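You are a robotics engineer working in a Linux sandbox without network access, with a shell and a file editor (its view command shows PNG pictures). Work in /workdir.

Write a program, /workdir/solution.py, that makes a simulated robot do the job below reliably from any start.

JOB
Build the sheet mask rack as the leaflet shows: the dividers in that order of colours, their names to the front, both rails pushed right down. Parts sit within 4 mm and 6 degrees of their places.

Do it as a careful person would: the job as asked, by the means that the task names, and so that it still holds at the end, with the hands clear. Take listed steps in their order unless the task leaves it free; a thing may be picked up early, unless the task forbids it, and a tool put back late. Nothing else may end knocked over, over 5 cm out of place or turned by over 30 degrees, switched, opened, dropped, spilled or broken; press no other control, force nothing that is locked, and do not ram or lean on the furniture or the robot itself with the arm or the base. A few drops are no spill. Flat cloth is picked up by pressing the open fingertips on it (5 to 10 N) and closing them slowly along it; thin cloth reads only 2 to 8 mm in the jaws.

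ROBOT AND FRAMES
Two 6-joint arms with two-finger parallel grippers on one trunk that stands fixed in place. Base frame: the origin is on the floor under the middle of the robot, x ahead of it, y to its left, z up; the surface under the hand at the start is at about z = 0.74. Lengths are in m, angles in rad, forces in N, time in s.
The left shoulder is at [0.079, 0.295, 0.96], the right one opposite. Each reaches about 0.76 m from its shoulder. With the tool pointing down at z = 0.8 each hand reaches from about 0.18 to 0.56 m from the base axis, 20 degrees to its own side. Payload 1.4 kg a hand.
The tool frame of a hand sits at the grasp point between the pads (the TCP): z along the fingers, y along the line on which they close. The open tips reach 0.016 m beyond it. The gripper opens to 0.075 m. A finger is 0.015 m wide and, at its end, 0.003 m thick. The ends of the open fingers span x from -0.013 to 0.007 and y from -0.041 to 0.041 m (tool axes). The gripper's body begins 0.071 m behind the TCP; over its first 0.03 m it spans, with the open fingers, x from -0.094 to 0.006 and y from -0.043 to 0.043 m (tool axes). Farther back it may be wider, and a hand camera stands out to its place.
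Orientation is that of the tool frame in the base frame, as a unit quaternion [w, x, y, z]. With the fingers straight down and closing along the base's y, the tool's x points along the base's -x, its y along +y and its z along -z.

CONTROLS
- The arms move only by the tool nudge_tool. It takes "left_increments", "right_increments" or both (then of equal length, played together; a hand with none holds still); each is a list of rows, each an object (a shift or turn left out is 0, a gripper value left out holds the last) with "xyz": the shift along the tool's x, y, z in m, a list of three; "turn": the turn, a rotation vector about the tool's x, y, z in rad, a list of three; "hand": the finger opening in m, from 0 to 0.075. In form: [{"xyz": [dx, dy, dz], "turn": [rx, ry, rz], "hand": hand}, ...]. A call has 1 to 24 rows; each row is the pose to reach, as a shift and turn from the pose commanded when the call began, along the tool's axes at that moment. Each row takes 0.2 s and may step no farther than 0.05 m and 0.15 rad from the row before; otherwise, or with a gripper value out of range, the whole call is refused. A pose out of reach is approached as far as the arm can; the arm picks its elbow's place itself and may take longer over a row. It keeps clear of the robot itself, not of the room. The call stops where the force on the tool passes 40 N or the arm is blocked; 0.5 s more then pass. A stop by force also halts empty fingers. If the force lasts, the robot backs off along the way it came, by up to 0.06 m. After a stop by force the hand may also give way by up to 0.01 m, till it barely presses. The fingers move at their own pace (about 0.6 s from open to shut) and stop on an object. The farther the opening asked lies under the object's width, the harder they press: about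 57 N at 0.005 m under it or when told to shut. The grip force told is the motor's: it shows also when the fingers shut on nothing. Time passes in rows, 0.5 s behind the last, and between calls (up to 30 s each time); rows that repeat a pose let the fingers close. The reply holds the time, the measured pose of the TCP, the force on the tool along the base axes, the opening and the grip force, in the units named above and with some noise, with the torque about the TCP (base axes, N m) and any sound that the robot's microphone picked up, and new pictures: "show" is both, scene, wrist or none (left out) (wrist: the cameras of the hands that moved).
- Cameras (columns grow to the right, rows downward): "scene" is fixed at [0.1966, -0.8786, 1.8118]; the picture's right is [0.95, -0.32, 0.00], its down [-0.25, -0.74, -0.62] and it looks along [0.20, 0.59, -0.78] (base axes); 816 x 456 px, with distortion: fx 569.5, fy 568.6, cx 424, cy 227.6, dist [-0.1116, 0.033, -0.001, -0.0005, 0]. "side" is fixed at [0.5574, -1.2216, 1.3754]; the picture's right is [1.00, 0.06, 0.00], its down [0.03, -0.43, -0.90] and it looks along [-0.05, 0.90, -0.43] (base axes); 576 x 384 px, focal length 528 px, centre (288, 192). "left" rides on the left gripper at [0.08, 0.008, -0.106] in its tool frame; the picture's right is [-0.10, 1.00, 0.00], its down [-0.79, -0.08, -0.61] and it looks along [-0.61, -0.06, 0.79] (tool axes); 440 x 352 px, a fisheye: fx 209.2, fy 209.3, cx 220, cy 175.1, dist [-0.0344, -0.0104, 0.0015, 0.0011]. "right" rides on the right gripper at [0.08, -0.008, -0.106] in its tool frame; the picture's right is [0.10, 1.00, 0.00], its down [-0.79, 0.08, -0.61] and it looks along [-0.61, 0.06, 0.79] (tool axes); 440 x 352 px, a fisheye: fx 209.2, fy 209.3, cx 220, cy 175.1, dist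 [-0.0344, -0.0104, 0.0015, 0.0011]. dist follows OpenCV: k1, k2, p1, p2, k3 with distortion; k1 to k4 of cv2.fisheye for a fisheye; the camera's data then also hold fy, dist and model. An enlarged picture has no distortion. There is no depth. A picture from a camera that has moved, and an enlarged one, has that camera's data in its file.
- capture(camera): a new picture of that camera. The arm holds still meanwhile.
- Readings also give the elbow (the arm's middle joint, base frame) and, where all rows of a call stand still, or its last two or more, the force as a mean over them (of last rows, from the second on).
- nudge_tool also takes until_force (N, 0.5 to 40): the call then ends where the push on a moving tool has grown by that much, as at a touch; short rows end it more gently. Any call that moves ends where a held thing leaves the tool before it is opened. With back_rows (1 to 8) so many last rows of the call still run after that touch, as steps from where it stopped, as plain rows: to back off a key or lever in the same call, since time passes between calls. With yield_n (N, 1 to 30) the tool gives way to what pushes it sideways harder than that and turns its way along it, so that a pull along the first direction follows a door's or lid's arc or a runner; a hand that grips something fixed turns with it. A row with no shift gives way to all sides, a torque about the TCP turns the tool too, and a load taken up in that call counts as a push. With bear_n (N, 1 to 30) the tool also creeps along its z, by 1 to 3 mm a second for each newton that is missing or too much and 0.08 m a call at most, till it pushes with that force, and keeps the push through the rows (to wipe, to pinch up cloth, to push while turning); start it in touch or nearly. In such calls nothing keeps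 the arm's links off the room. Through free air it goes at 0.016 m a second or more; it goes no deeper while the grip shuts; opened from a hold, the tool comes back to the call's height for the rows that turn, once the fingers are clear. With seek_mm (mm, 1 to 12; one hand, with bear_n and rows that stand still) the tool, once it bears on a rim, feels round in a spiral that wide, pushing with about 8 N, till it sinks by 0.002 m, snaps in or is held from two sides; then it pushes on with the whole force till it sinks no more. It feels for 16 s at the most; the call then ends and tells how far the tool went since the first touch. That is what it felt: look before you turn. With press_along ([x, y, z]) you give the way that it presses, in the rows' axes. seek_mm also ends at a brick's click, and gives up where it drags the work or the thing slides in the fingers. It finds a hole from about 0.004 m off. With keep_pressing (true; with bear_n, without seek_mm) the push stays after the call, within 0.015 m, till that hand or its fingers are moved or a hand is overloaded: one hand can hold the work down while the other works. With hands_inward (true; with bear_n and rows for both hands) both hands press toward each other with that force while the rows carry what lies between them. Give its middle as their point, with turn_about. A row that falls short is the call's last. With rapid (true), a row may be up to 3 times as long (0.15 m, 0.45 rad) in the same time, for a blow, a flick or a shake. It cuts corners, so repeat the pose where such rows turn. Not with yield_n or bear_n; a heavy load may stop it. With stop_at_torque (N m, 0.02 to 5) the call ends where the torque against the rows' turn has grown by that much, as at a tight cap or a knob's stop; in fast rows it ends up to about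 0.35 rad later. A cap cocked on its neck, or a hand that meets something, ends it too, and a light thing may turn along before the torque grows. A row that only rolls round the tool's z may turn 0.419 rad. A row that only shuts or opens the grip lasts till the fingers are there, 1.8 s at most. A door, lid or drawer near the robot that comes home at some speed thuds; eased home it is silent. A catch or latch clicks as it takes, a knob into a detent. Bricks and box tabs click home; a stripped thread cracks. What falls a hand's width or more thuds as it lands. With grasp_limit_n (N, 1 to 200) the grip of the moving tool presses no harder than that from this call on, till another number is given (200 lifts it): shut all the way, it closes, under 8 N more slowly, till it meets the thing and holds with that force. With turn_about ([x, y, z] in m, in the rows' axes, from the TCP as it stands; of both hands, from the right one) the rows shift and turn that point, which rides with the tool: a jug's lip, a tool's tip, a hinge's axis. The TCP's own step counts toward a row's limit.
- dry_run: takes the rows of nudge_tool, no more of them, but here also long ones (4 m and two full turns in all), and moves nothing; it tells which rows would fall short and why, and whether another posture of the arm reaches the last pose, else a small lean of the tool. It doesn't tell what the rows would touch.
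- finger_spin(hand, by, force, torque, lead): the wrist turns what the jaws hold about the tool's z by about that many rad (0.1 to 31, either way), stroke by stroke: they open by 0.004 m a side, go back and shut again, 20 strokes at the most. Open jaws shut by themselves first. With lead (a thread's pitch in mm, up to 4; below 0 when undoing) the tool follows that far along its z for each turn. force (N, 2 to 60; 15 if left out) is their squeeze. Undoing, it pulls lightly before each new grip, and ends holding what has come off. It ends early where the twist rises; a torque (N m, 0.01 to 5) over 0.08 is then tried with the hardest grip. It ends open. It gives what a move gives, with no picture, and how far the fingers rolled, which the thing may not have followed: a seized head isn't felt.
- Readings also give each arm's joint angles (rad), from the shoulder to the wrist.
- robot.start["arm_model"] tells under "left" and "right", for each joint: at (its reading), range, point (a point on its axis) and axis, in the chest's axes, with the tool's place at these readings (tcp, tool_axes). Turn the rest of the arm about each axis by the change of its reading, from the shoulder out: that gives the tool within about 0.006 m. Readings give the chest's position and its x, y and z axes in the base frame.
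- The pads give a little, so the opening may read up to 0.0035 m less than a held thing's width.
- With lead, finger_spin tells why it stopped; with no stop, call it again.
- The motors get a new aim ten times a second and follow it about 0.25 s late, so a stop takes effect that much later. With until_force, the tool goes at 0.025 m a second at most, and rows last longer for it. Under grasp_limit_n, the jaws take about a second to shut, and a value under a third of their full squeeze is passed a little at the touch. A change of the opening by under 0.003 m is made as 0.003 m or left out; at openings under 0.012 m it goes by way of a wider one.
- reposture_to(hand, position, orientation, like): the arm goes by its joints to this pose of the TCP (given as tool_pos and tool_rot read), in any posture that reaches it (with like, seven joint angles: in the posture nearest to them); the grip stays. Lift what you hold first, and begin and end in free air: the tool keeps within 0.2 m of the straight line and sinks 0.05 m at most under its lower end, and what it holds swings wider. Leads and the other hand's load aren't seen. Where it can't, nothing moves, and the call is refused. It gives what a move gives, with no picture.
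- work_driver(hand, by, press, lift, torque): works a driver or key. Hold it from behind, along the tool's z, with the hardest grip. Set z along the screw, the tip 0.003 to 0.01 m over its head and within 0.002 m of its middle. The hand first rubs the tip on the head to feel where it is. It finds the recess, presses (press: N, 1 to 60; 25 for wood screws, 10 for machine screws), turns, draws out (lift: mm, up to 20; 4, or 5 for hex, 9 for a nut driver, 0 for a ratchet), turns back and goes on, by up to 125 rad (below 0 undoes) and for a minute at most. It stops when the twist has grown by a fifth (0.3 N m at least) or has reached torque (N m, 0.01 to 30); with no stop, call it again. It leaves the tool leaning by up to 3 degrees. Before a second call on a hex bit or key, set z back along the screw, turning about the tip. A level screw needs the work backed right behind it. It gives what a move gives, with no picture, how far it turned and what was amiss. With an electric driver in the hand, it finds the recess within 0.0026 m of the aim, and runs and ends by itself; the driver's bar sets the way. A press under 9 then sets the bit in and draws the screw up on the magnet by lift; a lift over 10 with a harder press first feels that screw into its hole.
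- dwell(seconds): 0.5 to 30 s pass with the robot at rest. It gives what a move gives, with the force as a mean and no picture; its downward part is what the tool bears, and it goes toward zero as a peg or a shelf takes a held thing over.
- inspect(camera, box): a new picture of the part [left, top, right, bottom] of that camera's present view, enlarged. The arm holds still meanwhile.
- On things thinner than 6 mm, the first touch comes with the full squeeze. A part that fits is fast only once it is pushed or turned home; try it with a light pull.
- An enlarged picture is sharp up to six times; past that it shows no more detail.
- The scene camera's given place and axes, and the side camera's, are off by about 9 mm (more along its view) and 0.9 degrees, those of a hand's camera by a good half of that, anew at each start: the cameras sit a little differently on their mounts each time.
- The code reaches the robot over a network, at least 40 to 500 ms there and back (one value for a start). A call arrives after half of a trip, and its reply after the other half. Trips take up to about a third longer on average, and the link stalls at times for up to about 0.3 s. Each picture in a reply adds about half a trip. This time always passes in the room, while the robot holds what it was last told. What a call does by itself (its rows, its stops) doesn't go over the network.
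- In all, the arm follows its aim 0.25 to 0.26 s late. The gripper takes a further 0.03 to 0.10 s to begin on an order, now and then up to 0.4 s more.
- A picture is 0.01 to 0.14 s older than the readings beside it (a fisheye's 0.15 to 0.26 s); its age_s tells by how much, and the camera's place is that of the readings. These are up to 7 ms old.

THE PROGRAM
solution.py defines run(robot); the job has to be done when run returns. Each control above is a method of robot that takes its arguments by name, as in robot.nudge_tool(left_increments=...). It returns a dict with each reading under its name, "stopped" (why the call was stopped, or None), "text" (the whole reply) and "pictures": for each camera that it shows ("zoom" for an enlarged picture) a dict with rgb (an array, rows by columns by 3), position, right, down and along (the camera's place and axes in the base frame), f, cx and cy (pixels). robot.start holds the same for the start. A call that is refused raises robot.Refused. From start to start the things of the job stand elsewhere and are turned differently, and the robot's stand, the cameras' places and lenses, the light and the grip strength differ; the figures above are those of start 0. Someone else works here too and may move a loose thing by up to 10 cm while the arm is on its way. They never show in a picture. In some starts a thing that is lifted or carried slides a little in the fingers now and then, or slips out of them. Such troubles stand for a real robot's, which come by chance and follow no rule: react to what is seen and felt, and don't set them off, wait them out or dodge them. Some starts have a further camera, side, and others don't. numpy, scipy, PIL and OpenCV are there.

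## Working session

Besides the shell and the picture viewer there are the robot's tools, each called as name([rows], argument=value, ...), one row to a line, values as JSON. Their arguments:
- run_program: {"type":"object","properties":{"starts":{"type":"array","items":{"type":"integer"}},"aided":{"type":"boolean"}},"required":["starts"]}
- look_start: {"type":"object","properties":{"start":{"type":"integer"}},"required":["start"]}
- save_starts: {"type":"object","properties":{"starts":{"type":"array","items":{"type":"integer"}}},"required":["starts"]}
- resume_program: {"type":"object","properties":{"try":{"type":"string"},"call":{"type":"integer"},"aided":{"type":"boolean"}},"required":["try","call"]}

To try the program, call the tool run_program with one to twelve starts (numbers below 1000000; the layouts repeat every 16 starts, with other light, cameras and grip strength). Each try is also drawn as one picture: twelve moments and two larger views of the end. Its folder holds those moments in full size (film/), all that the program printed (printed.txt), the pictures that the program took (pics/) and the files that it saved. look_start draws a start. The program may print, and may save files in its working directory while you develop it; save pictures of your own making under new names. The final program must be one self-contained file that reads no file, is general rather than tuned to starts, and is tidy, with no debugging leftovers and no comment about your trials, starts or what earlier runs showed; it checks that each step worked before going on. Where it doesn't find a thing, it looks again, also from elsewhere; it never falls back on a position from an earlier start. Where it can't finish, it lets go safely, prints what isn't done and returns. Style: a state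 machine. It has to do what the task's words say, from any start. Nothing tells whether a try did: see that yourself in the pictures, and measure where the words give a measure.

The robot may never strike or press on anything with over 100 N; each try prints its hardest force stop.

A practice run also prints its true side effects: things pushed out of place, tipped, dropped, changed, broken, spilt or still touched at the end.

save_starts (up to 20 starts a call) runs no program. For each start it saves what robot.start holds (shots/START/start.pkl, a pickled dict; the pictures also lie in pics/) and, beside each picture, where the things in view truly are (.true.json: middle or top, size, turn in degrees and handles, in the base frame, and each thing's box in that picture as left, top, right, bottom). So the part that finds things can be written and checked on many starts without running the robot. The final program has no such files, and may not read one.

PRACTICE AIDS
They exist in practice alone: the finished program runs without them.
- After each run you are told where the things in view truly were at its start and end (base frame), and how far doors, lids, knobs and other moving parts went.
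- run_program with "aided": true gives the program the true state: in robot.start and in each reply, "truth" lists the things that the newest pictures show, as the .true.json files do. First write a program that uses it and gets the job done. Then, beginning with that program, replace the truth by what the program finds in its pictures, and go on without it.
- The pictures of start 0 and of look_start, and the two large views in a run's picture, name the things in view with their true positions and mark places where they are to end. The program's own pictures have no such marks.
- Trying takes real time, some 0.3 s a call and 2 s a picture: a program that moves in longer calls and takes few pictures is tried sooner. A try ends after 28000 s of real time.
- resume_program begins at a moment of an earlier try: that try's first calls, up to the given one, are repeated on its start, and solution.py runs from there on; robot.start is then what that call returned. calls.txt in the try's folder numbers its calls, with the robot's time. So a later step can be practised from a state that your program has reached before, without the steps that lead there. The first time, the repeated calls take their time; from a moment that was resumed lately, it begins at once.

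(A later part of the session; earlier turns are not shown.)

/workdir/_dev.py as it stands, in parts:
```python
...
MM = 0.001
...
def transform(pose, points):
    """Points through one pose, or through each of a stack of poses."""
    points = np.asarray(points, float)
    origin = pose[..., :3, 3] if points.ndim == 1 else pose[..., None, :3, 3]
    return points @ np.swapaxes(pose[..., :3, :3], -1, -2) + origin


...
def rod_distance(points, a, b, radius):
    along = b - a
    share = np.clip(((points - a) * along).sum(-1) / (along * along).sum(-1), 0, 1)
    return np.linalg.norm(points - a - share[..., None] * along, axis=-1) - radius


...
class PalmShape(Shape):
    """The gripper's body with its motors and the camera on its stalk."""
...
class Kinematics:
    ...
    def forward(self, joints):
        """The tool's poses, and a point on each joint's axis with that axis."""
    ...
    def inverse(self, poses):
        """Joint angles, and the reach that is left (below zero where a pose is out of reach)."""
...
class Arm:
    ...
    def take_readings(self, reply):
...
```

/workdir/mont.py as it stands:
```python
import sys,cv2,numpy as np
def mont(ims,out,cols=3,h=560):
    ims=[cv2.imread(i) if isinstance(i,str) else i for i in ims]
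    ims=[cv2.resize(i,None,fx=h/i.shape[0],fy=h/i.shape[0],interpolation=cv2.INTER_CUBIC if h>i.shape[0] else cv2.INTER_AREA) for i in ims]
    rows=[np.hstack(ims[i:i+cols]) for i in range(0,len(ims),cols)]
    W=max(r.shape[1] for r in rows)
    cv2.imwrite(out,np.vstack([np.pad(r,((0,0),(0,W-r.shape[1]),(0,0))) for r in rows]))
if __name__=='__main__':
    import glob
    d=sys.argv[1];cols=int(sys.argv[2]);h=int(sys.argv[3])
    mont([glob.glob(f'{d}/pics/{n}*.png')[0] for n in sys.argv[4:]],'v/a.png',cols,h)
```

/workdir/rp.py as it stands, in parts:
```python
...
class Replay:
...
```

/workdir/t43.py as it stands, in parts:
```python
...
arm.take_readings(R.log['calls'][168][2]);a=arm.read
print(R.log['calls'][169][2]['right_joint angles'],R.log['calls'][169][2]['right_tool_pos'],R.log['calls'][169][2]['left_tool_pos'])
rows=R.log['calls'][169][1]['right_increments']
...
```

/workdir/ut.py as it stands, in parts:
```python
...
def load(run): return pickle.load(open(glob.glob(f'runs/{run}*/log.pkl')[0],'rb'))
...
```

View /workdir/runs/032_start99/film.png

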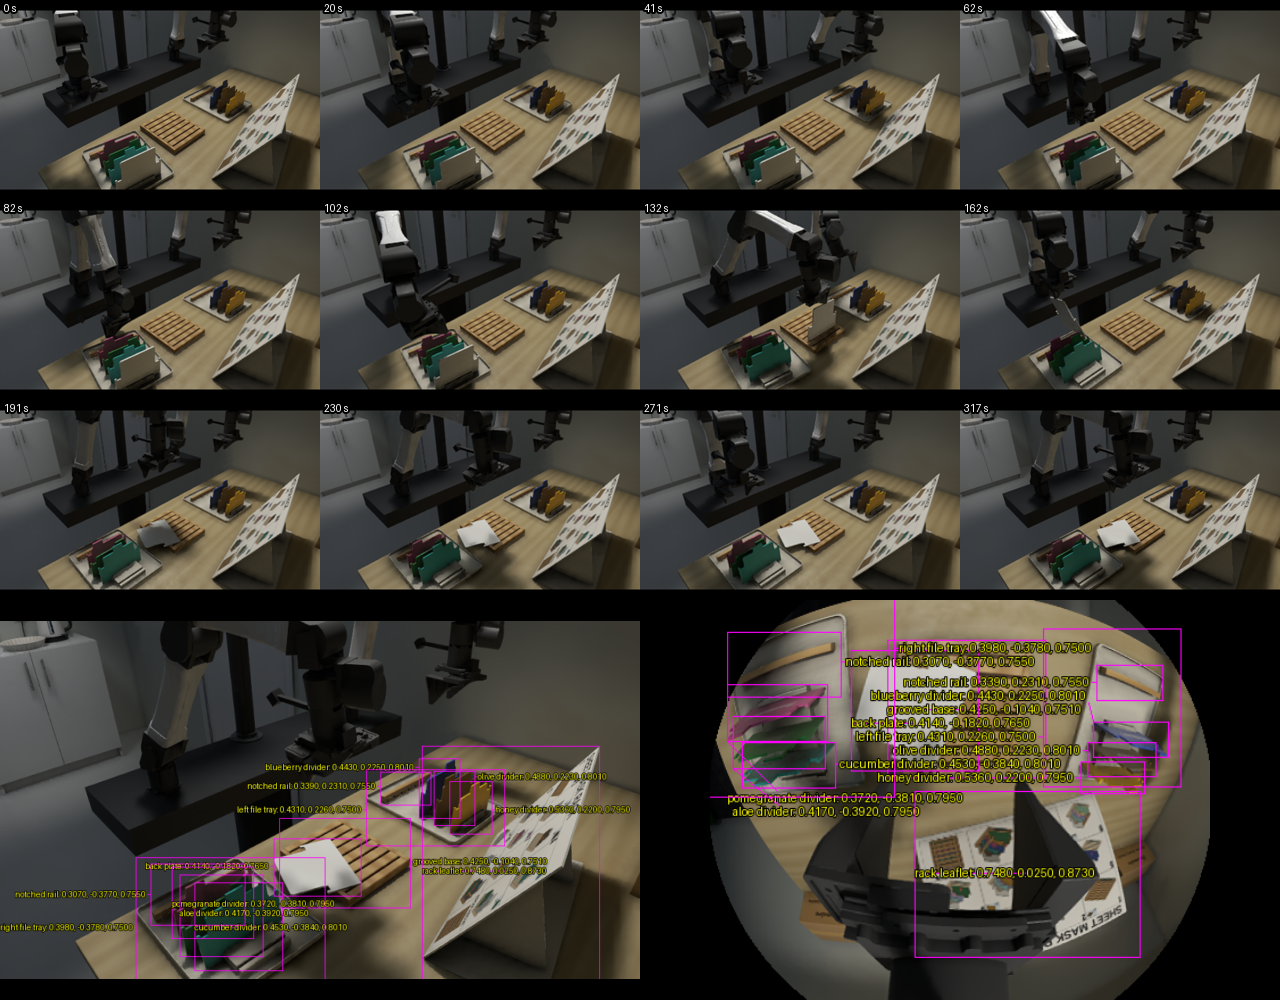

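```bash
cd /workdir && cat rp.py && cat forces.py && sed -n 76,99p runs/032_start99/calls.txt | cut -c1-200
```

```text
"""offline replay of looks. python3 rp.py RUN call... -> v/a.png with overlays of the re-run looks that contain those calls"""
import glob,sys,time,pickle,os
_s=''.join(open(f).read() for f in sorted(glob.glob('/workdir/src/*.py')))+open('/workdir/dev/wrap.py').read()
import os as _os;_t='/workdir/_dev.%d'%_os.getpid();open(_t,'w').write(_s+"\n_STOP_AFTER=''\n_RESUME=None\n");_os.replace(_t,'/workdir/_dev.py')
import _dev
from _dev import *
from mont import mont
def rundir(r): return sorted(glob.glob(f'/workdir/runs/{r}*'))[0]
class Replay:
    class Refused(Exception): pass
    def __init__(s,run):
        s.dir=rundir(run);s.log=pickle.load(open(s.dir+'/log.pkl','rb'));s.start=s.log['start'];s.n=0
        for k in('left','right'): s.start['pictures'][k]['rgb']=np.zeros((352,440,3),np.uint8)
        s.job=Job(s);s.cell=s.job.cell
        keys=[(n,k) for n,(_,_,r) in sorted(s.log['calls'].items()) for k in sorted(r.get('pictures') or {})]
        files=sorted(glob.glob(s.dir+'/pics/*.png'),key=lambda f:(int(os.path.basename(f).split('_')[0]),f))
        s.files=dict(zip(keys,files[len(files)-len(keys):] if not os.path.exists(s.dir+'/log.bad') else [f for f in files if not os.path.basename(f).startswith('000_')]))
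    def reply(s,n):
        name,kw,r=s.log['calls'][n];r=dict(r)
        if r.get('pictures'):
            r['pictures']={k:dict(p,rgb=cv2.imread(s.files[n,k])[:,:,::-1].copy()) for k,p in r['pictures'].items()}
        return r
    def __getattr__(s,name):
        def call(**kw):
            s.n+=1;assert s.log['calls'][s.n][0]==name,(s.n,name,s.log['calls'][s.n][0]);return s.reply(s.n)
        return call
    def at(s,n,looks=None):
        """the last snapshot taken before call n"""
        c=[x for x in s.log['snaps'] if x[0]<n and (looks is None or x[1].startswith('cell.')==looks)][-1]
        _dev._restore(s.job,c[3]);s.n=c[0]
        for a in s.cell.arms.values():
            _,(end,),_=a.rods(a.pose[None])[-1];al=unit(transform(invert(a.pose),end)-a.kinematics.wrist)
            a.motor.local=from_axes(a.kinematics.wrist,al,np.cross(EZ,al),EZ)
        return c
    def relook(s,n):
        c=s.at(n,True);O=_dev._objects(s.job)
        dec=lambda v:[dec(x) for x in v] if isinstance(v,list) else O[v[1]] if isinstance(v,tuple) and v[0]=='@ref' else v
        a,k=c[2];views=[];view=s.cell.view
        def spy(*b,**c): views.append(view(*b,**c));return views[-1]
        s.cell.view=spy
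        try: res=getattr(s.cell,c[1][5:])(*[dec(x) for x in a],**k)
        finally: del s.cell.view
        return c[1],res,views
    def overlay(self,v,**k):
        B=self.cell.bodies();return _dev._draw(v,B,[b for b in B if not isinstance(b.shape,(PalmShape,BlockShape)) and not (isinstance(b.shape,FingerShape) and b.parent is not v.camera.parent)],**k)
if __name__=='__main__':
    R=Replay(sys.argv[1]);ims=[]
    for n in map(int,sys.argv[2:]):
        name,res,views=R.relook(n);print(n,name,bool(res))
        ims+=[R.overlay(v) for v in views]
    mont(ims,'/workdir/v/a.png',2 if len(ims)<5 else 3,760 if len(ims)<5 else 600)
import pickle,sys,glob,numpy as np
L=pickle.load(open(sorted(glob.glob(f'runs/{sys.argv[1]}*'))[0]+'/log.pkl','rb'))
for n in range(int(sys.argv[2]),int(sys.argv[3])+1):
    if n not in L['calls']: continue
    name,kw,r=L['calls'][n]
    if name!='nudge_tool': continue
    s='left' if 'left_increments' in kw else 'right';rows=kw[s+'_increments']
    print(n,s[0],'t',r['t'],len(rows),'rows last',np.round(np.array(rows[-1].get('xyz',[0,0,0]))*1e3,1),np.round(np.degrees(rows[-1].get('turn',[0,0,0])),1),rows[-1].get('hand',''),{k:v for k,v in kw.items() if 'incre' not in k},'p',r[s+'_tool_pos'],'F',r[s+'_force'],'T',r[s+'_wrist_torque'],'w',r[s+'_grip_width'],'STOP' if r['stopped'] else '')
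76 116.8 s nudge_tool
77 118.3 s nudge_tool
78 119.9 s nudge_tool
79 125.3 s nudge_tool
80 126.3 s nudge_tool
81 132.1 s nudge_tool
82 134.7 s nudge_tool
83 134.8 s inspect
84 134.9 s inspect
85 141.5 s nudge_tool
86 143.1 s nudge_tool
87 147.7 s nudge_tool
88 150.3 s nudge_tool
89 155.1 s nudge_tool
90 157.3 s nudge_tool
91 157.3 s inspect
92 162.1 s nudge_tool
93 162.2 s inspect
94 162.8 s inspect
95 166.0 s nudge_tool
96 169.4 s nudge_tool
97 170.8 s nudge_tool
98 174.2 s nudge_tool
99 176.2 s nudge_tool
```

```bash
cd /workdir && python3 forces.py 032_start99 72 97 | cut -c1-220; python3 rp.py 032_start99 73 84; python3 - <<'E'
import pickle,numpy as np
L=pickle.load(open('/workdir/runs/032_start99/log.pkl','rb'))
for n in (71,73,83,84,91,93,101):
    r=L['calls'][n][2]
    print(n,[(t['name'],t.get('middle'),t.get('turn_deg',t.get('turn'))) for t in r.get('truth',[]) if 'back' in t['name'] or 'right file' in t['name']] if isinstance(r.get('truth'),list) else type(r.get('truth')))
E
```

```text
72 r t 110.6 10 rows last [-0.1 -1.2 52.2] [-0.8 -0.4 -0.5]  {'until_force': 12} p [0.5183, -0.3676, 0.8472] F [0.6, 0.8, 0.1] T [0.0, 0.0, 0.03] w 0.026 
74 r t 113.5 5 rows last [ 0.6  0.5 -1.3] [-1.   0.1  0. ]  {} p [0.5189, -0.367, 0.8472] F [2.0, -0.7, -1.6] T [-0.02, 0.0, 0.03] w 0.026 
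75 r t 115.0 5 rows last [-0.1  0.  -1.5] [-0.1  0.2 -0.4]  {} p [0.5188, -0.3667, 0.8482] F [-1.1, -1.0, -1.0] T [0.02, -0.04, -0.01] w 0.026 
76 r t 116.8 6 rows last [-0.5  0.2 11.4] [ 0.3 -0.1 -0.1]  {'until_force': 12} p [0.5198, -0.3646, 0.8384] F [0.9, -0.4, 0.1] T [-0.01, 0.05, 0.0] w 0.026 
77 r t 118.3 3 rows last [0. 0. 0.] [0. 0. 0.] 0.0 {'grasp_limit_n': 200} p [0.52, -0.3641, 0.8388] F [-1.6, -0.1, 0.3] T [0.0, 0.02, 0.02] w 0.0032 
78 r t 119.9 5 rows last [  7.4   0.  -29. ] [0. 0. 0.]  {} p [0.5196, -0.364, 0.8659] F [1.3, 0.1, -1.1] T [0.06, 0.0, 0.0] w 0.0032 
79 r t 125.3 20 rows last [257.3 -48.1   7.1] [ 2.1 -0.4 -6.5]  {} p [0.4961, -0.1118, 0.9234] F [3.6, 0.7, 0.3] T [-0.02, 0.0, -0.06] w 0.0032 
80 r t 126.3 2 rows last [  8.5 -12.    7.1] [-0.   0.2 -1.1]  {} p [0.4833, -0.1012, 0.9193] F [2.0, 0.2, -0.6] T [0.0, 0.0, 0.01] w 0.0032 
81 l t 132.1 20 rows last [ -96.6 -270.6   28.1] [ -8.8 -33.5  33.2]  {} p [0.419, 0.0945, 0.9549] F [0.7, -0.2, 0.2] T [-0.01, 0.01, 0.0] w 0.0752 
82 l t 134.7 10 rows last [ -50.7 -152.2  -44. ] [  4.4 -18.8   6. ]  {} p [0.3522, -0.0594, 0.9628] F [-0.3, -0.2, -0.6] T [0.01, 0.04, -0.03] w 0.0752 
85 r t 141.5 20 rows last [-196.7 -150.   -99.3] [  7.1 -11.1 -72.8]  {} p [0.3465, -0.3169, 0.9682] F [1.9, 0.6, 0.2] T [0.1, -0.01, 0.04] w 0.0032 
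86 r t 143.1 5 rows last [ 23.3 -50.  -11.6] [  4.1   1.4 -14.7]  {} p [0.3103, -0.3597, 0.9774] F [-0.3, 1.3, -2.0] T [0.16, -0.03, 0.07] w 0.0032 
87 l t 147.7 20 rows last [182.5 268.9 -51.8] [ -3.5  38.9 -22.7]  {} p [0.4034, 0.2663, 0.9611] F [-0.6, -0.1, -0.8] T [0.02, 0.01, 0.03] w 0.0752 
88 l t 150.3 10 rows last [ 90.3  76.2 -28.1] [  7.9  13.3 -16.9]  {} p [0.3342, 0.3635, 0.9783] F [1.2, 0.1, -0.4] T [0.02, -0.01, -0.03] w 0.0752 
89 l t 155.1 20 rows last [ -75.5 -309.7   -4.8] [ 9.3 -9.1 -0.5]  {} p [0.4041, 0.0533, 0.9852] F [0.5, 0.4, 0.4] T [-0.05, -0.01, -0.01] w 0.0752 
90 l t 157.3 8 rows last [  49.1 -125.4   13.1] [ 5.7 -0.1 -0.9]  {} p [0.3551, -0.0749, 0.9784] F [1.5, -2.0, 0.1] T [0.02, 0.01, -0.03] w 0.0752 
92 l t 162.1 19 rows last [-58.4 287.7 -63.5] [-13.2   8.7   0.8]  {} p [0.4088, 0.2222, 0.9813] F [1.4, 0.5, 0.3] T [-0.01, 0.04, 0.02] w 0.0752 
95 l t 166.0 11 rows last [ 78.2 141.8  -6. ] [-2.1  0.4  0.1]  {} p [0.3319, 0.3642, 0.978] F [1.4, -0.1, 1.2] T [0.03, 0.01, 0.02] w 0.0752 
96 r t 169.4 20 rows last [-156.   212.2   48.8] [-11.7   7.5  73.7]  {} p [0.4116, -0.2351, 0.9437] F [2.7, 0.1, -0.1] T [-0.01, 0.03, -0.01] w 0.0 STOP
97 r t 170.8 3 rows last [0. 0. 0.] [0. 0. 0.] 0.017 {'grasp_limit_n': 200} p [0.4114, -0.2351, 0.9435] F [1.2, -0.3, 0.9] T [-0.06, 0.01, 0.01] w 0.0168 
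73 cell.look True
84 cell.look True
71 [('back plate', None, None), ('right file tray', None, None)]
73 [('back plate', None, None), ('right file tray', None, None)]
83 [('back plate', None, None), ('right file tray', None, None)]
84 [('back plate', None, None), ('right file tray', None, None)]
91 [('back plate', None, None), ('right file tray', None, None)]
93 [('back plate', None, None), ('right file tray', None, None)]
101 [('back plate', None, None), ('right file tray', None, None)]
```

View /workdir/v/a.png

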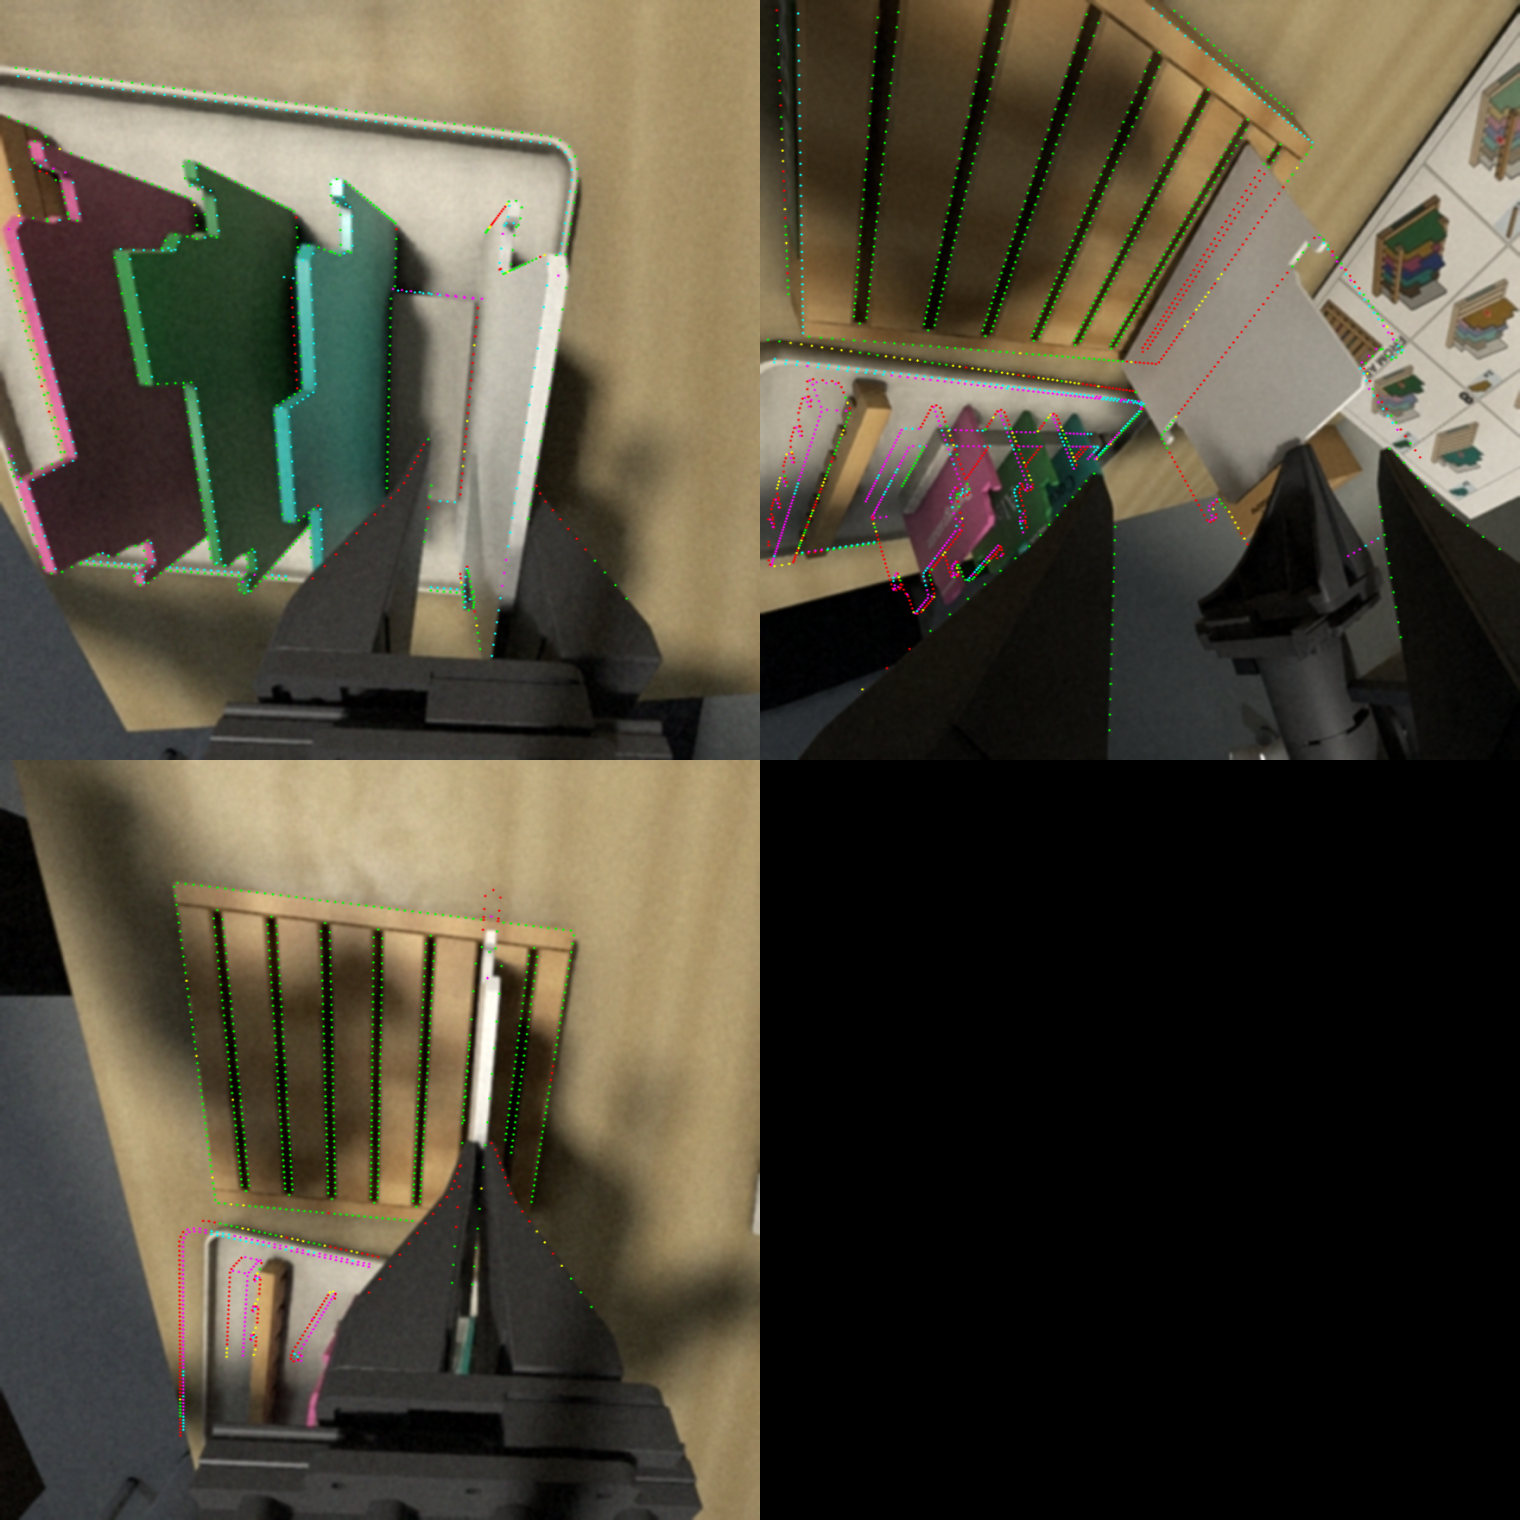

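```bash
cd /workdir && python3 - <<'E'
import pickle,numpy as np
L=pickle.load(open('/workdir/runs/032_start99/log.pkl','rb'))
print(L['calls'][73][2]['truth'][0])
for n in (64,71,73,83,84,91,93,101):
    r=L['calls'][n][2]
    print(n,[[v for k,v in t.items() if k not in('name','box','size','size_m','camera','picture')] for t in r.get('truth',[]) if 'back' in t['name'] or 'right file' in t['name']])
kw=L['calls'][79][1]['right_increments']
print([np.round(np.array(r['xyz'])*1e3).astype(int).tolist() for r in kw[:10]])
E
```

```text
{'name': 'grooved base', 'centre': [0.425, -0.104, 0.751], 'size': [0.18, 0.208, 0.023], 'yaw': -92.0, 'tilt': 0, 'foot_top_z': [0.74, 0.763]}
64 [[[0.528, -0.371, 0.811], -100.0, 5, [0.744, 0.879]], [[0.419, -0.352, 0.75], -100.0, 0, [0.74, 0.76]]]
71 [[[0.528, -0.371, 0.811], -100.0, 5, [0.744, 0.879]], [[0.419, -0.352, 0.75], -100.0, 0, [0.74, 0.76]]]
73 [[[0.528, -0.371, 0.811], -100.0, 5, [0.744, 0.879]], [[0.419, -0.352, 0.75], -100.0, 0, [0.74, 0.76]]]
83 [[[0.485, -0.109, 0.838], -91.0, 2, [0.768, 0.909]], [[0.419, -0.352, 0.75], -100.0, 0, [0.74, 0.76]]]
84 [[[0.485, -0.109, 0.838], -91.0, 2, [0.768, 0.909]], [[0.419, -0.352, 0.75], -100.0, 0, [0.74, 0.76]]]
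91 [[[0.335, -0.348, 0.9], -4.0, 20, [0.814, 0.986]], [[0.398, -0.378, 0.75], -91.0, 0, [0.74, 0.76]]]
93 [[[0.335, -0.348, 0.9], -4.0, 20, [0.814, 0.986]], [[0.398, -0.378, 0.75], -91.0, 0, [0.74, 0.76]]]
101 [[[0.414, -0.182, 0.765], -22.0, 90, [0.763, 0.767]], [[0.398, -0.378, 0.75], -91.0, 0, [0.74, 0.76]]]
[[-1, 1, -17], [-1, 1, -33], [-1, -1, -50], [16, 2, -47], [33, 5, -44], [50, 6, -41], [68, 7, -38], [85, 8, -35], [102, 7, -32], [120, 6, -30]]
```

```bash
cd /workdir && grep -h "not seen in the hand" runs/02[3-9]*/trace.txt runs/03*/trace.txt | sort | uniq -c; cut -c1-200 runs/032_start85/trace.txt | awk '/PLAN back/{f=1} f' | sed -n 1,75p | grep -v "look ok Rtray"
```

```text
      1 align: the back plate is not seen in the hand
 48 t55 cpu28 PLAN back plate  
 48 t55 cpu29 PICK back plate right y+0 z86 h+1 l-0
 60 t79 cpu32 CARRY back plate right y-1 z87 h+1 l-0
 60 t79 cpu32 APPROACH back plate right y-1 z87 h+1 l-0
 63 t94 cpu34 ALIGN back plate right y-1 z87 h+1 l-0
      65 look ok base 0.9/0.1 Rhand 1.6/1.1 Lhand 4.7/0.8 load 0.6/0.8 [l 420 0.97] (100 0.90) [r 471 0.98] (40 0.93) off [-26.35  -0.45  77.23  -1.12   1.35  -0.94]
      69 look ok base 0.5/0.1 Rhand 1.3/0.3 Lhand 1.1/0.2 load 0.9/0.2 [l 402 0.95] (107 0.84) [r 485 0.99] (40 0.92) off [-0.57  2.34 22.36  3.59 -0.06  0.2 ]
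 69 t99 cpu36 INSERT back plate right y-1 z86 h+1 l-0
   call 70   (['right hand out of reach, approached as far as the arm can'], 'row 12 (row 12: the arm would meet the other arm; short by 0.004 m and 0.017 rad)') 
      72 look ok base 0.1/0.0 Rhand 0.9/0.2 Lhand 0.5/0.2 load 0.8/0.3 [l 392 0.96] (87 0.82) [r 492 0.96] (41 0.88) off [-0.2  -0.17 10.28  3.21 -0.01  0.12]
 73 t107 cpu37 ALIGN back plate right y-1 z86 h+1 l+0
      75 look ok base 1.2/0.2 Rhand 0.5/0.1 Lhand 1.0/0.2 load 1.7/0.3 [l 402 0.95] (106 0.84) [r 503 0.99] (40 0.90) off [ 0.62 -2.26 20.06  2.54 -0.06 -0.06]
      79 look ok base 0.3/0.1 Rhand 0.2/0.1 Lhand 0.3/0.1 load 0.6/0.3 [l 401 0.96] (106 0.84) [r 498 0.99] (40 0.90) off [ 1.22  3.91 26.68  4.07 -0.14  0.13]
      83 look ok base 0.9/0.1 Rhand 1.0/0.3 Lhand 1.1/0.2 load 0.6/0.1 [l 400 0.95] (108 0.83) [r 490 0.98] (40 0.92) off [-2.13  3.74 23.55  4.01  0.4   0.08]
      87 look ok base 0.6/0.0 Rhand 0.2/0.3 Lhand 0.9/0.1 load 0.2/0.1 [l 403 0.95] (108 0.83) [r 502 0.97] (40 0.93) off [-0.08  3.78 24.71  4.13 -0.06  0.09]
 87 t120 cpu42 INSERT back plate right y-1 z87 h+1 l-0
   call 88   (['right hand out of reach, approached as far as the arm can'], 'row 14 (row 14: the arm would meet the other arm; short by 0.004 m and 0.017 rad)') 
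      90 look ok base 0.6/0.1 Rhand 1.2/0.3 Lhand 0.5/0.2 load 0.5/0.1 [l 393 0.96] (85 0.83) [r 490 0.97] (40 0.91) off [ 0.27 -0.41 10.73  2.37 -0.26 -0.2 ]
 91 t128 cpu42 ALIGN back plate right y-1 z86 h+1 l-0
      93 look ok base 0.1/0.0 Rhand 1.3/0.5 Lhand 0.6/0.1 load 0.3/0.1 [l 405 0.95] (106 0.85) [r 488 0.99] (40 0.92) off [-1.38 -2.51 21.76  2.41  0.21 -0.31]
      97 look ok base 0.3/0.1 Rhand 0.7/0.2 Lhand 0.5/0.1 load 0.6/0.1 [l 403 0.97] (106 0.84) [r 501 0.99] (40 0.90) off [ 1.8   2.7  25.8   4.34 -0.24  0.23]
      101 look ok base 0.7/0.2 Rhand 0.4/0.1 Lhand 0.5/0.2 load 0.3/0.1 [l 403 0.96] (106 0.83) [r 503 0.99] (40 0.91) off [ 0.61  1.81 25.68  4.19  0.14 -0.24]
101 t137 cpu46 INSERT back plate right y-1 z87 h+1 l-0
   call 102   (['right hand out of reach, approached as far as the arm can'], 'row 16 (row 16: the arm would meet the other arm; short by 0.004 m and 0.017 rad)') 
   call 103   (['right hand out of reach, approached as far as the arm can'], 'row 1 (row 1: the arm would meet the other arm; short by 0.013 m and 0.035 rad)') 
      105 look ok base 1.9/0.3 Rhand 0.6/0.2 Lhand 1.3/0.3 load 0.6/0.0 [l 395 0.96] (81 0.80) [r 487 0.96] (40 0.91) off [-0.2  -0.21  9.31  2.21 -0.21  0.14]
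106 t146 cpu47 ALIGN back plate right y-1 z86 h+1 l-0
      108 look ok base 0.7/0.0 Rhand 0.9/0.3 Lhand 0.7/0.2 load 0.4/0.1 [l 409 0.94] (106 0.87) [r 493 0.99] (40 0.91) off [-0.78 -5.32 22.26  2.63  0.3  -0.2 ]
      112 look ok base 1.4/0.2 Rhand 0.6/0.1 Lhand 1.4/0.2 load 0.1/0.0 [l 406 0.94] (107 0.84) [r 493 0.98] (40 0.91) off [-0.61  0.1  23.53  3.79  0.34 -0.27]
      115 look ok base 0.2/0.0 Rhand 0.3/0.1 Lhand 0.1/0.0 load 0.2/0.0 [l 405 0.95] (108 0.83) [r 486 0.99] (40 0.93) off [-0.61  2.78 24.15  4.21  0.14 -0.18]
      119 look ok base 0.5/0.0 Rhand 0.3/0.1 Lhand 0.7/0.1 load 1.1/0.3 [l 404 0.97] (106 0.83) [r 500 0.99] (40 0.89) off [ 2.66  3.53 26.4   3.85 -0.53  0.16]
      123 look ok base 0.7/0.1 Rhand 0.2/0.2 Lhand 0.6/0.2 load 0.8/0.3 [l 404 0.95] (108 0.84) [r 486 0.99] (40 0.92) off [-0.63  5.05 25.68  4.46  0.16  0.1 ]
      127 look ok base 0.1/0.0 Rhand 0.4/0.2 Lhand 0.4/0.1 load 0.5/0.1 [l 403 0.96] (107 0.84) [r 491 0.98] (40 0.94) off [-1.73  2.57 22.61  3.77  0.23  0.09]
129 t172 cpu54 INSERT back plate right y-1 z86 h+1 l-0
   call 130   (['right hand out of reach, approached as far as the arm can'], 'row 17 (row 17: the arm would meet the other arm; short by 0.003 m and 0.0 rad)') 
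   call 131   (['right hand out of reach, approached as far as the arm can'], 'row 1 (row 1: the arm would meet the other arm; short by 0.011 m and 0.035 rad)') 
      133 look ok base 2.1/0.2 Rhand 1.4/0.4 Lhand 1.8/0.2 load 0.2/0.1 [l 397 0.96] (81 0.80) [r 481 0.97] (40 0.91) off [-0.21 -0.15  8.51  2.36 -0.45  0.14]
   call 134   (['right hand out of reach, approached as far as the arm can'], 'row 7 (row 7: the arm would meet the other arm; short by 0.004 m and 0.0 rad)') 
      136 look ok base 2.1/0.7 Rhand 0.4/0.1 Lhand 0.1/0.2 load 0.5/0.3 [l 397 0.96] (79 0.83) [r 474 0.99] (40 0.90) off [-0.46  0.09  8.16  2.1   0.34  0.08]
insert: the back plate does not go in
137 t183 cpu56 RECOVER back plate right y-1 z86 h+1 l-0
142 t200 cpu57 SURVEY back plate right y-1 z86 h+1 l-0
      145 look ok base 1.3/0.0 Lhand 2.0/0.3 load 0.0/0.0 [l 584 0.89] (0 0.00) off [-204.6  -192.8   147.86   -0.2    -0.21   90.35]
      148 look ok Ltray 0.5/0.3 Lhand 0.8/0.5 load 0.0/0.0 [l 427 0.97] (0 0.00)
      149 take_stock - Lhand 1.1/0.1 load 0.0/0.0 [l 420 0.96] (0 0.00)
      162 find_loose FAIL load 0.0/0.0 at [304.92 371.45 761.69] up [-1.   -0.01 -0.02] [l 131 0.39] (0 0.00)
163 t224 cpu64 CARRY back plate right y-1 z86 h+1 l-0
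163 t224 cpu64 APPROACH back plate right y-1 z86 h+1 l-0
167 t240 cpu65 ALIGN back plate right y-1 z86 h+1 l-0
      169 look ok base 1.9/0.1 Rhand 0.5/0.4 Lhand 2.9/0.5 load 1.2/0.3 [l 421 0.96] (99 0.88) [r 479 0.99] (40 0.91) off [-25.91  -0.75  75.62  -0.39   0.39   0.33]
      173 look ok base 1.4/0.1 Rhand 1.5/0.2 Lhand 2.1/0.3 load 1.0/0.2 [l 404 0.95] (108 0.86) [r 487 0.99] (40 0.94) off [-1.31  2.94 22.87  3.74  0.26 -0.13]
      177 look ok base 0.2/0.1 Rhand 0.4/0.1 Lhand 0.3/0.1 load 0.4/0.0 [l 405 0.94] (108 0.86) [r 503 0.97] (40 0.92) off [-0.08  2.91 24.24  4.24 -0.14  0.29]
177 t250 cpu69 INSERT back plate right y-1 z87 h+1 l-0
   call 178   (['right hand out of reach, approached as far as the arm can'], 'row 15 (row 15: the arm would meet the other arm; short by 0.004 m and 0.0 rad)') 
      180 look ok base 0.7/0.1 Rhand 0.7/0.1 Lhand 1.0/0.2 load 0.7/0.1 [l 393 0.96] (80 0.82) [r 487 0.96] (40 0.90) off [-0.19 -0.49  8.55  1.19  0.11  0.07]
   call 181   (['right hand out of reach, approached as far as the arm can'], 'row 4 (row 4: the arm would meet the other arm; short by 0.003 m and 0.0 rad)') 
      183 look ok base 1.4/0.1 Rhand 0.5/0.2 Lhand 1.3/0.1 load 0.6/0.0 [l 397 0.97] (79 0.80) [r 479 0.96] (40 0.91) off [ 0.08 -0.27  4.06  1.02 -0.2  -0.14]
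183 t258 cpu71 RELEASE back plate right y-1 z85 h+1 l-0
   call 185   (['right hand out of reach, approached as far as the arm can'], 'row 2 (row 2: the arm would meet the other arm; short by 0.005 m and 0.0 rad)') 
187 t266 cpu71 VERIFY back plate right 
      190 look ok base 0.3/0.0 Rhand 2.3/0.3 Lhand 0.0/0.2 [l 491 0.93] [r 599 0.97] off [-0.46 -0.05  0.03 -0.    3.98 -0.07]
190 t267 cpu72 NEXT_PART back plate right 
190 t267 cpu72 PLAN olive divider right 
190 t267 cpu74 PICK olive divider left y+30 z56 h-1 l-45
      195 look ok Ltray 1.3/0.3 Lhand 4.9/0.3 [l 408 0.93]
      197 look ok Ltray 1.1/0.3 Lhand 0.7/0.1 [l 401 0.92]
      199 look ok Ltray 0.2/0.1 Lhand 1.9/0.5 [l 389 0.89]
203 t297 cpu78 CARRY olive divider left y+29 z56 h-1 l-45
203 t297 cpu78 HAND_OVER olive divider left y+29 z56 h-1 l-45
      207 look_at_load ok Lhand 2.4/0.4 load 0.3/0.7 (111 0.95)
      209 look_at_load ok Lhand 7.6/0.3 load 1.2/0.2 (89 0.87)
      211 look_at_load ok Lhand 4.4/0.3 load 0.8/0.7 (72 0.85)
```

```bash
cd /workdir && grep -h -o "the arm would meet [a-z ]*" runs/0[23]*/trace.txt | sort | uniq -c; grep -c "would meet" runs/0[23]*/trace.txt | grep -v ":0"; cat > meet.py <<'E'
import sys,glob,re,pickle
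from rp import *
def pieces(a):
    """named capsules / clouds in read coordinates"""
    p=a.read
    rods={n:(x[0],y[0],r) for n,(x,y,r) in zip(('elbow','fore','m4','m5'),a.rods(p[None]))}
    for n,(x,y),r in zip(('motor','motor2','stalk','cam'),PalmShape.RODS,PalmShape.RADII): rods[n]=(transform(p,x),transform(p,y),r)
    rods['palm']=(transform(p,np.array([-60,0,-76])*MM),transform(p,np.array([-25,0,-76])*MM),.042)
    for s in(-1,1): rods['fing%d'%s]=(transform(p,[0,s*a.width/2,.012]),transform(p,[-.03,s*(a.width/2+.012),-.05]),.008)
    return rods
def gaps(A,B):
    out=[]
    for n,(a,b,r) in A.items():
        pts=np.linspace(a,b,25)
        for m,(c,d,q) in B.items(): out.append((round(1e3*(rod_distance(pts,c,d,q).min()-r)),n,m))
    return sorted(out)
for d in sorted(glob.glob('runs/0[23]*')):
    try: t=open(d+'/trace.txt').read()
    except: continue
    ns=[int(m) for m in re.findall(r'call (\d+) .*would meet the other',t)]
    if not ns: continue
    try: R=Replay(d[5:])
    except Exception as e: print(d,e);continue
    for n in ns[:3]:
        r=R.log['calls'][n][2]
        for a in R.cell.arms.values(): a.take_readings(r)
        A=R.cell.arms
        print(d[5:],n,gaps(pieces(A['right']),pieces(A['left']))[:4])
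E
python3 meet.py
```

```text
     13 the arm would meet the other arm
      4 the arm would meet the robot
runs/020_start7/trace.txt:3
runs/024_start45/trace.txt:1
runs/025_start45/trace.txt:1
runs/032_start77/trace.txt:2
runs/032_start85/trace.txt:10
runs/025_start45 Ran out of input
032_start77 260 [(54, 'palm', 'fore'), (56, 'fing1', 'motor2'), (56, 'palm', 'm4'), (58, 'fing1', 'm5')]
032_start77 274 [(43, 'fing1', 'palm'), (53, 'fing1', 'motor2'), (70, 'fing1', 'motor'), (77, 'fing1', 'm5')]
032_start85 70 [(51, 'fore', 'palm'), (52, 'elbow', 'm5'), (57, 'elbow', 'motor'), (59, 'elbow', 'motor2')]
032_start85 88 [(51, 'elbow', 'm5'), (51, 'fore', 'palm'), (56, 'elbow', 'motor'), (58, 'fore', 'motor2')]
032_start85 102 [(50, 'fore', 'palm'), (51, 'elbow', 'm5'), (56, 'elbow', 'motor'), (57, 'fore', 'motor2')]
```

```bash
cd /workdir && cat > meet2.py <<'E'
import sys,glob,re,pickle
from rp import *
def segs(a):
    p=a.read;_,P,_=a.kinematics.forward(a.kinematics.inverse(p[None])[0]);P=P[0]
    w=transform(p,a.kinematics.wrist)
    return {'upper':(P[1],P[2]),'fore':(P[2],P[3]),'wrist':(P[3],w),'body':(w,transform(p,[-.044,0,-.07])),'fing':(transform(p,[-.03,0,-.07]),p[:3,3]),'cam':(transform(p,[0,0,-.126]),transform(p,[.089,0,-.121]))}
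def gaps(A,B):
    return {(n,m):1e3*rod_distance(np.linspace(a,b,25),c,d,0).min() for n,(a,b) in A.items() for m,(c,d) in B.items()}
pos=[];neg=[]
for d in sorted(glob.glob('runs/02[49]*')+glob.glob('runs/03*')+glob.glob('runs/020*')):
    try: R=Replay(d[5:])
    except Exception as e: continue
    for n,(name,kw,r) in R.log['calls'].items():
        if name!='nudge_tool' or 'left_tool_pos' not in r: continue
        if np.linalg.norm(np.subtract(r['left_tool_pos'],r['right_tool_pos']))>.45: continue
        for a in R.cell.arms.values(): a.take_readings(r)
        A=R.cell.arms;g=gaps(segs(A['right']),segs(A['left']))
        (pos if 'would meet the other' in str([v for k,v in r.items() if 'out of reach' in k]) else neg).append((d[5:],n,g))
pickle.dump((pos,neg),open('v/meet.pkl','wb'))
print(len(pos),len(neg))
neg=[x for x in neg if x[0]!='032_start85' or x[1]>190]
keys=list(neg[0][2])
low={k:min(x[2][k] for x in neg) for k in keys}
print({'%s-%s'%k:round(v) for k,v in low.items()})
for d,n,g in pos: print(d,n,sorted((round(g[k]-low[k]),k,round(g[k])) for k in keys)[:3])
E
python3 meet2.py
```

```text
12 9495
{'upper-upper': 375, 'upper-fore': 200, 'upper-wrist': 168, 'upper-body': 168, 'upper-fing': 155, 'upper-cam': 127, 'fore-upper': 215, 'fore-fore': 185, 'fore-wrist': 161, 'fore-body': 118, 'fore-fing': 103, 'fore-cam': 111, 'wrist-upper': 201, 'wrist-fore': 186, 'wrist-wrist': 173, 'wrist-body': 118, 'wrist-fing': 93, 'wrist-cam': 112, 'body-upper': 189, 'body-fore': 142, 'body-wrist': 133, 'body-body': 121, 'body-fing': 78, 'body-cam': 80, 'fing-upper': 185, 'fing-fore': 120, 'fing-wrist': 109, 'fing-body': 79, 'fing-fing': 43, 'fing-cam': 75, 'cam-upper': 158, 'cam-fore': 155, 'cam-wrist': 118, 'cam-body': 89, 'cam-fing': 73, 'cam-cam': 58}
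032_start77 260 [(-1, ('body', 'fore'), 141), (2, ('wrist', 'fore'), 188), (7, ('body', 'wrist'), 141)]
032_start77 274 [(18, ('upper', 'upper'), 393), (22, ('wrist', 'fore'), 208), (34, ('wrist', 'wrist'), 208)]
032_start85 70 [(-8, ('upper', 'body'), 160), (-8, ('upper', 'wrist'), 160), (-5, ('fore', 'wrist'), 156)]
032_start85 88 [(-8, ('upper', 'body'), 159), (-8, ('upper', 'wrist'), 159), (-7, ('fore', 'wrist'), 155)]
032_start85 102 [(-9, ('upper', 'body'), 159), (-9, ('upper', 'wrist'), 159), (-7, ('fore', 'wrist'), 155)]
032_start85 103 [(-9, ('upper', 'body'), 159), (-9, ('upper', 'wrist'), 159), (-7, ('fore', 'wrist'), 155)]
032_start85 130 [(-7, ('upper', 'body'), 160), (-7, ('upper', 'wrist'), 160), (-6, ('fore', 'wrist'), 156)]
032_start85 131 [(-7, ('upper', 'body'), 160), (-7, ('upper', 'wrist'), 160), (-6, ('fore', 'wrist'), 156)]
032_start85 134 [(-8, ('upper', 'body'), 160), (-8, ('upper', 'wrist'), 160), (-5, ('fore', 'wrist'), 156)]
032_start85 178 [(-7, ('upper', 'body'), 161), (-7, ('upper', 'wrist'), 161), (-5, ('fore', 'wrist'), 156)]
032_start85 181 [(-6, ('upper', 'body'), 161), (-6, ('upper', 'wrist'), 161), (-5, ('fore', 'wrist'), 156)]
032_start85 185 [(-7, ('upper', 'body'), 161), (-7, ('upper', 'wrist'), 161), (-5, ('fore', 'wrist'), 156)]
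```

```bash
cd /workdir && cat slips.py; python3 slips.py 2>/dev/null | tail -50 | cut -c1-150
```

```text
"""python3 slips.py RUNGLOB.. : jumps of held things in the hand, from the truth in aided logs"""
import sys,glob,pickle,numpy as np
from scipy.spatial.transform import Rotation as Ro
tot=0
for d in sorted(x for g in sys.argv[1:] for x in glob.glob(f'/workdir/runs/{g}*')):
    try: L=pickle.load(open(d+'/log.pkl','rb'))
    except Exception: continue
    last={};ev=[];holds=0
    for n,(nm,kw,r) in sorted(L['calls'].items()):
        if nm!='nudge_tool' or not r.get('truth'): continue
        for s in('left','right'):
            w=r[s+'_grip_width'];f=r[s+'_finger_force'];p=np.array(r[s+'_tool_pos']);q=r[s+'_tool_rot'];R=Ro.from_quat([*q[1:],q[0]])
            T=[t for t in r['truth'] if 'divider' in t['name'] or 'rail' in t['name'] or 'plate' in t['name']]
            if f>20 and .002<w<.013 and T:
                if s in last: T=[t for t in T if t['name']==last[s][0]]
                if not T: continue
                t=min(T,key=lambda t:np.linalg.norm(t['centre']-p)+3*abs(R.inv().apply(t['centre']-p)[1]));c=R.inv().apply(t['centre']-p)
                if np.linalg.norm(c)>.13: continue
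                if s in last:
                    dd=c-last[s][1];dz=R.apply(dd)[2]
                    if np.linalg.norm(dd[[0,2]])>.007 and dz<0: ev.append('%d:%s %.0fmm t+%.0f z%.2f'%(n,t['name'][:5],np.linalg.norm(dd[[0,2]])*1e3,r['t']-last[s][2],p[2]))
                    last[s]=(t['name'],c,last[s][2])
                else: last[s]=(t['name'],c,r['t']);holds+=1
            elif s in last:
                if f>20 and w<.002: ev.append('%d:%s OUT t+%.0f z%.2f'%(n,last[s][0][:5],r['t']-last[s][2],p[2]))
                del last[s]
    if holds>4: print(d.split('/')[-1],holds,'; '.join(ev))
```

```bash
cd /workdir && python3 slips.py 023 024 025 029 032 2>/dev/null | cut -c1-230 | grep ":"; ls runs | grep -c -E "^0(23|24|25|29|32)"
```

```text
023_start29 5 51:back  12mm t+7 z0.94
023_start32 11 115:olive 14mm t+8 z1.05; 209:blueb 9mm t+15 z0.91; 273:honey 9mm t+15 z0.96; 343:notch 11mm t+15 z0.89
023_start38 11 155:olive 7mm t+8 z1.03; 247:blueb 10mm t+16 z0.89; 344:honey 7mm t+14 z0.92
023_start44 11 357:notch 14mm t+6 z0.88
024_start29 10 44:back  13mm t+7 z0.93; 211:pomeg 17mm t+15 z0.87
024_start37 11 91:olive 11mm t+8 z0.99; 180:blueb 13mm t+15 z1.00; 261:honey 7mm t+14 z0.99
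024_start45 11 42:back  15mm t+8 z0.93; 77:olive 58mm t+10 z0.99; 214:pomeg 19mm t+16 z0.87; 301:aloe  11mm t+56 z0.98; 329:aloe  8mm t+137 z0.98; 352:aloe  11mm t+211 z0.98; 376:aloe  11mm t+284 z0.99; 429:notch OUT t+2 z0.80; 51
024_start49 13 110:olive 26mm t+2 z0.82; 124:olive 9mm t+8 z0.87; 293:honey 9mm t+15 z0.89; 365:aloe  11mm t+17 z0.94
024_start50 13 192:olive 13mm t+9 z0.85; 307:blueb 8mm t+7 z0.86; 391:honey 14mm t+9 z0.85
024_start67 10 85:back  27mm t+2 z0.86; 124:olive 14mm t+15 z0.99; 215:blueb 15mm t+13 z0.90; 291:honey 8mm t+18 z0.87
024_start71 14 130:olive 11mm t+8 z1.03; 144:olive 9mm t+8 z0.87; 163:olive 10mm t+43 z0.98; 182:olive 9mm t+95 z0.92; 228:olive 8mm t+14 z1.05; 342:blueb 12mm t+2 z0.81; 345:blueb 17mm t+15 z1.04; 388:pomeg 23mm t+2 z0.84; 391:po
024_start73 13 79:back  15mm t+2 z0.88; 207:blueb 17mm t+2 z0.82
024_start74 11 278:pomeg 10mm t+8 z0.87
025_start71 12 230:blueb 18mm t+15 z1.04; 346:honey 7mm t+14 z0.93; 394:aloe  8mm t+15 z0.90; 467:notch OUT t+4 z0.86
029_start79 13 288:pomeg 7mm t+7 z0.90
029_start80 11 125:olive 28mm t+2 z0.83; 126:olive 14mm t+7 z1.05; 220:blueb 10mm t+13 z0.91; 260:pomeg 17mm t+2 z0.83; 295:honey 8mm t+15 z0.95
029_start81 11 57:back  8mm t+8 z0.93; 283:honey 9mm t+14 z0.91; 314:aloe  12mm t+16 z0.89
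029_start82 11 187:olive 12mm t+7 z0.87; 258:blueb 7mm t+7 z0.89
029_start83 10 116:olive 14mm t+16 z0.99; 200:blueb 13mm t+15 z0.93; 270:honey 8mm t+15 z0.96
029_start84 14 490:notch OUT t+2 z0.80
029_start86 12 243:blueb 17mm t+2 z0.82; 336:honey 7mm t+14 z0.92
029_start87 12 148:olive 12mm t+7 z1.03; 233:blueb 17mm t+14 z1.04; 351:honey 7mm t+14 z0.93
029_start88 12 276:pomeg 7mm t+7 z0.90
029_start93 11 64:back  14mm t+7 z0.93; 151:cucum 12mm t+15 z0.97; 222:pomeg 18mm t+17 z0.89; 389:notch OUT t+4 z0.86; 432:notch 7mm t+7 z0.90
032_start60 12 72:back  13mm t+2 z0.87; 235:blueb 27mm t+2 z0.82; 423:notch 14mm t+7 z0.88
032_start77 10 220:pomeg 19mm t+17 z0.90; 389:notch 8mm t+7 z0.89
032_start8 12 213:cucum 8mm t+7 z0.92; 292:pomeg 7mm t+14 z0.90
032_start85 11 204:olive 12mm t+7 z1.00; 289:blueb 12mm t+14 z1.00; 375:honey 10mm t+14 z0.96
032_start90 12 279:pomeg 10mm t+15 z0.89
032_start95 12 269:pomeg 7mm t+15 z0.89
032_start96 12 126:olive 14mm t+8 z1.05; 217:blueb 9mm t+15 z0.91; 288:honey 9mm t+14 z0.94; 413:notch OUT t+2 z0.80
032_start97 11 56:back  10mm t+8 z0.91; 281:honey 9mm t+14 z0.91; 316:aloe  11mm t+17 z0.94
032_start98 11 236:blueb 7mm t+7 z0.89
50
```

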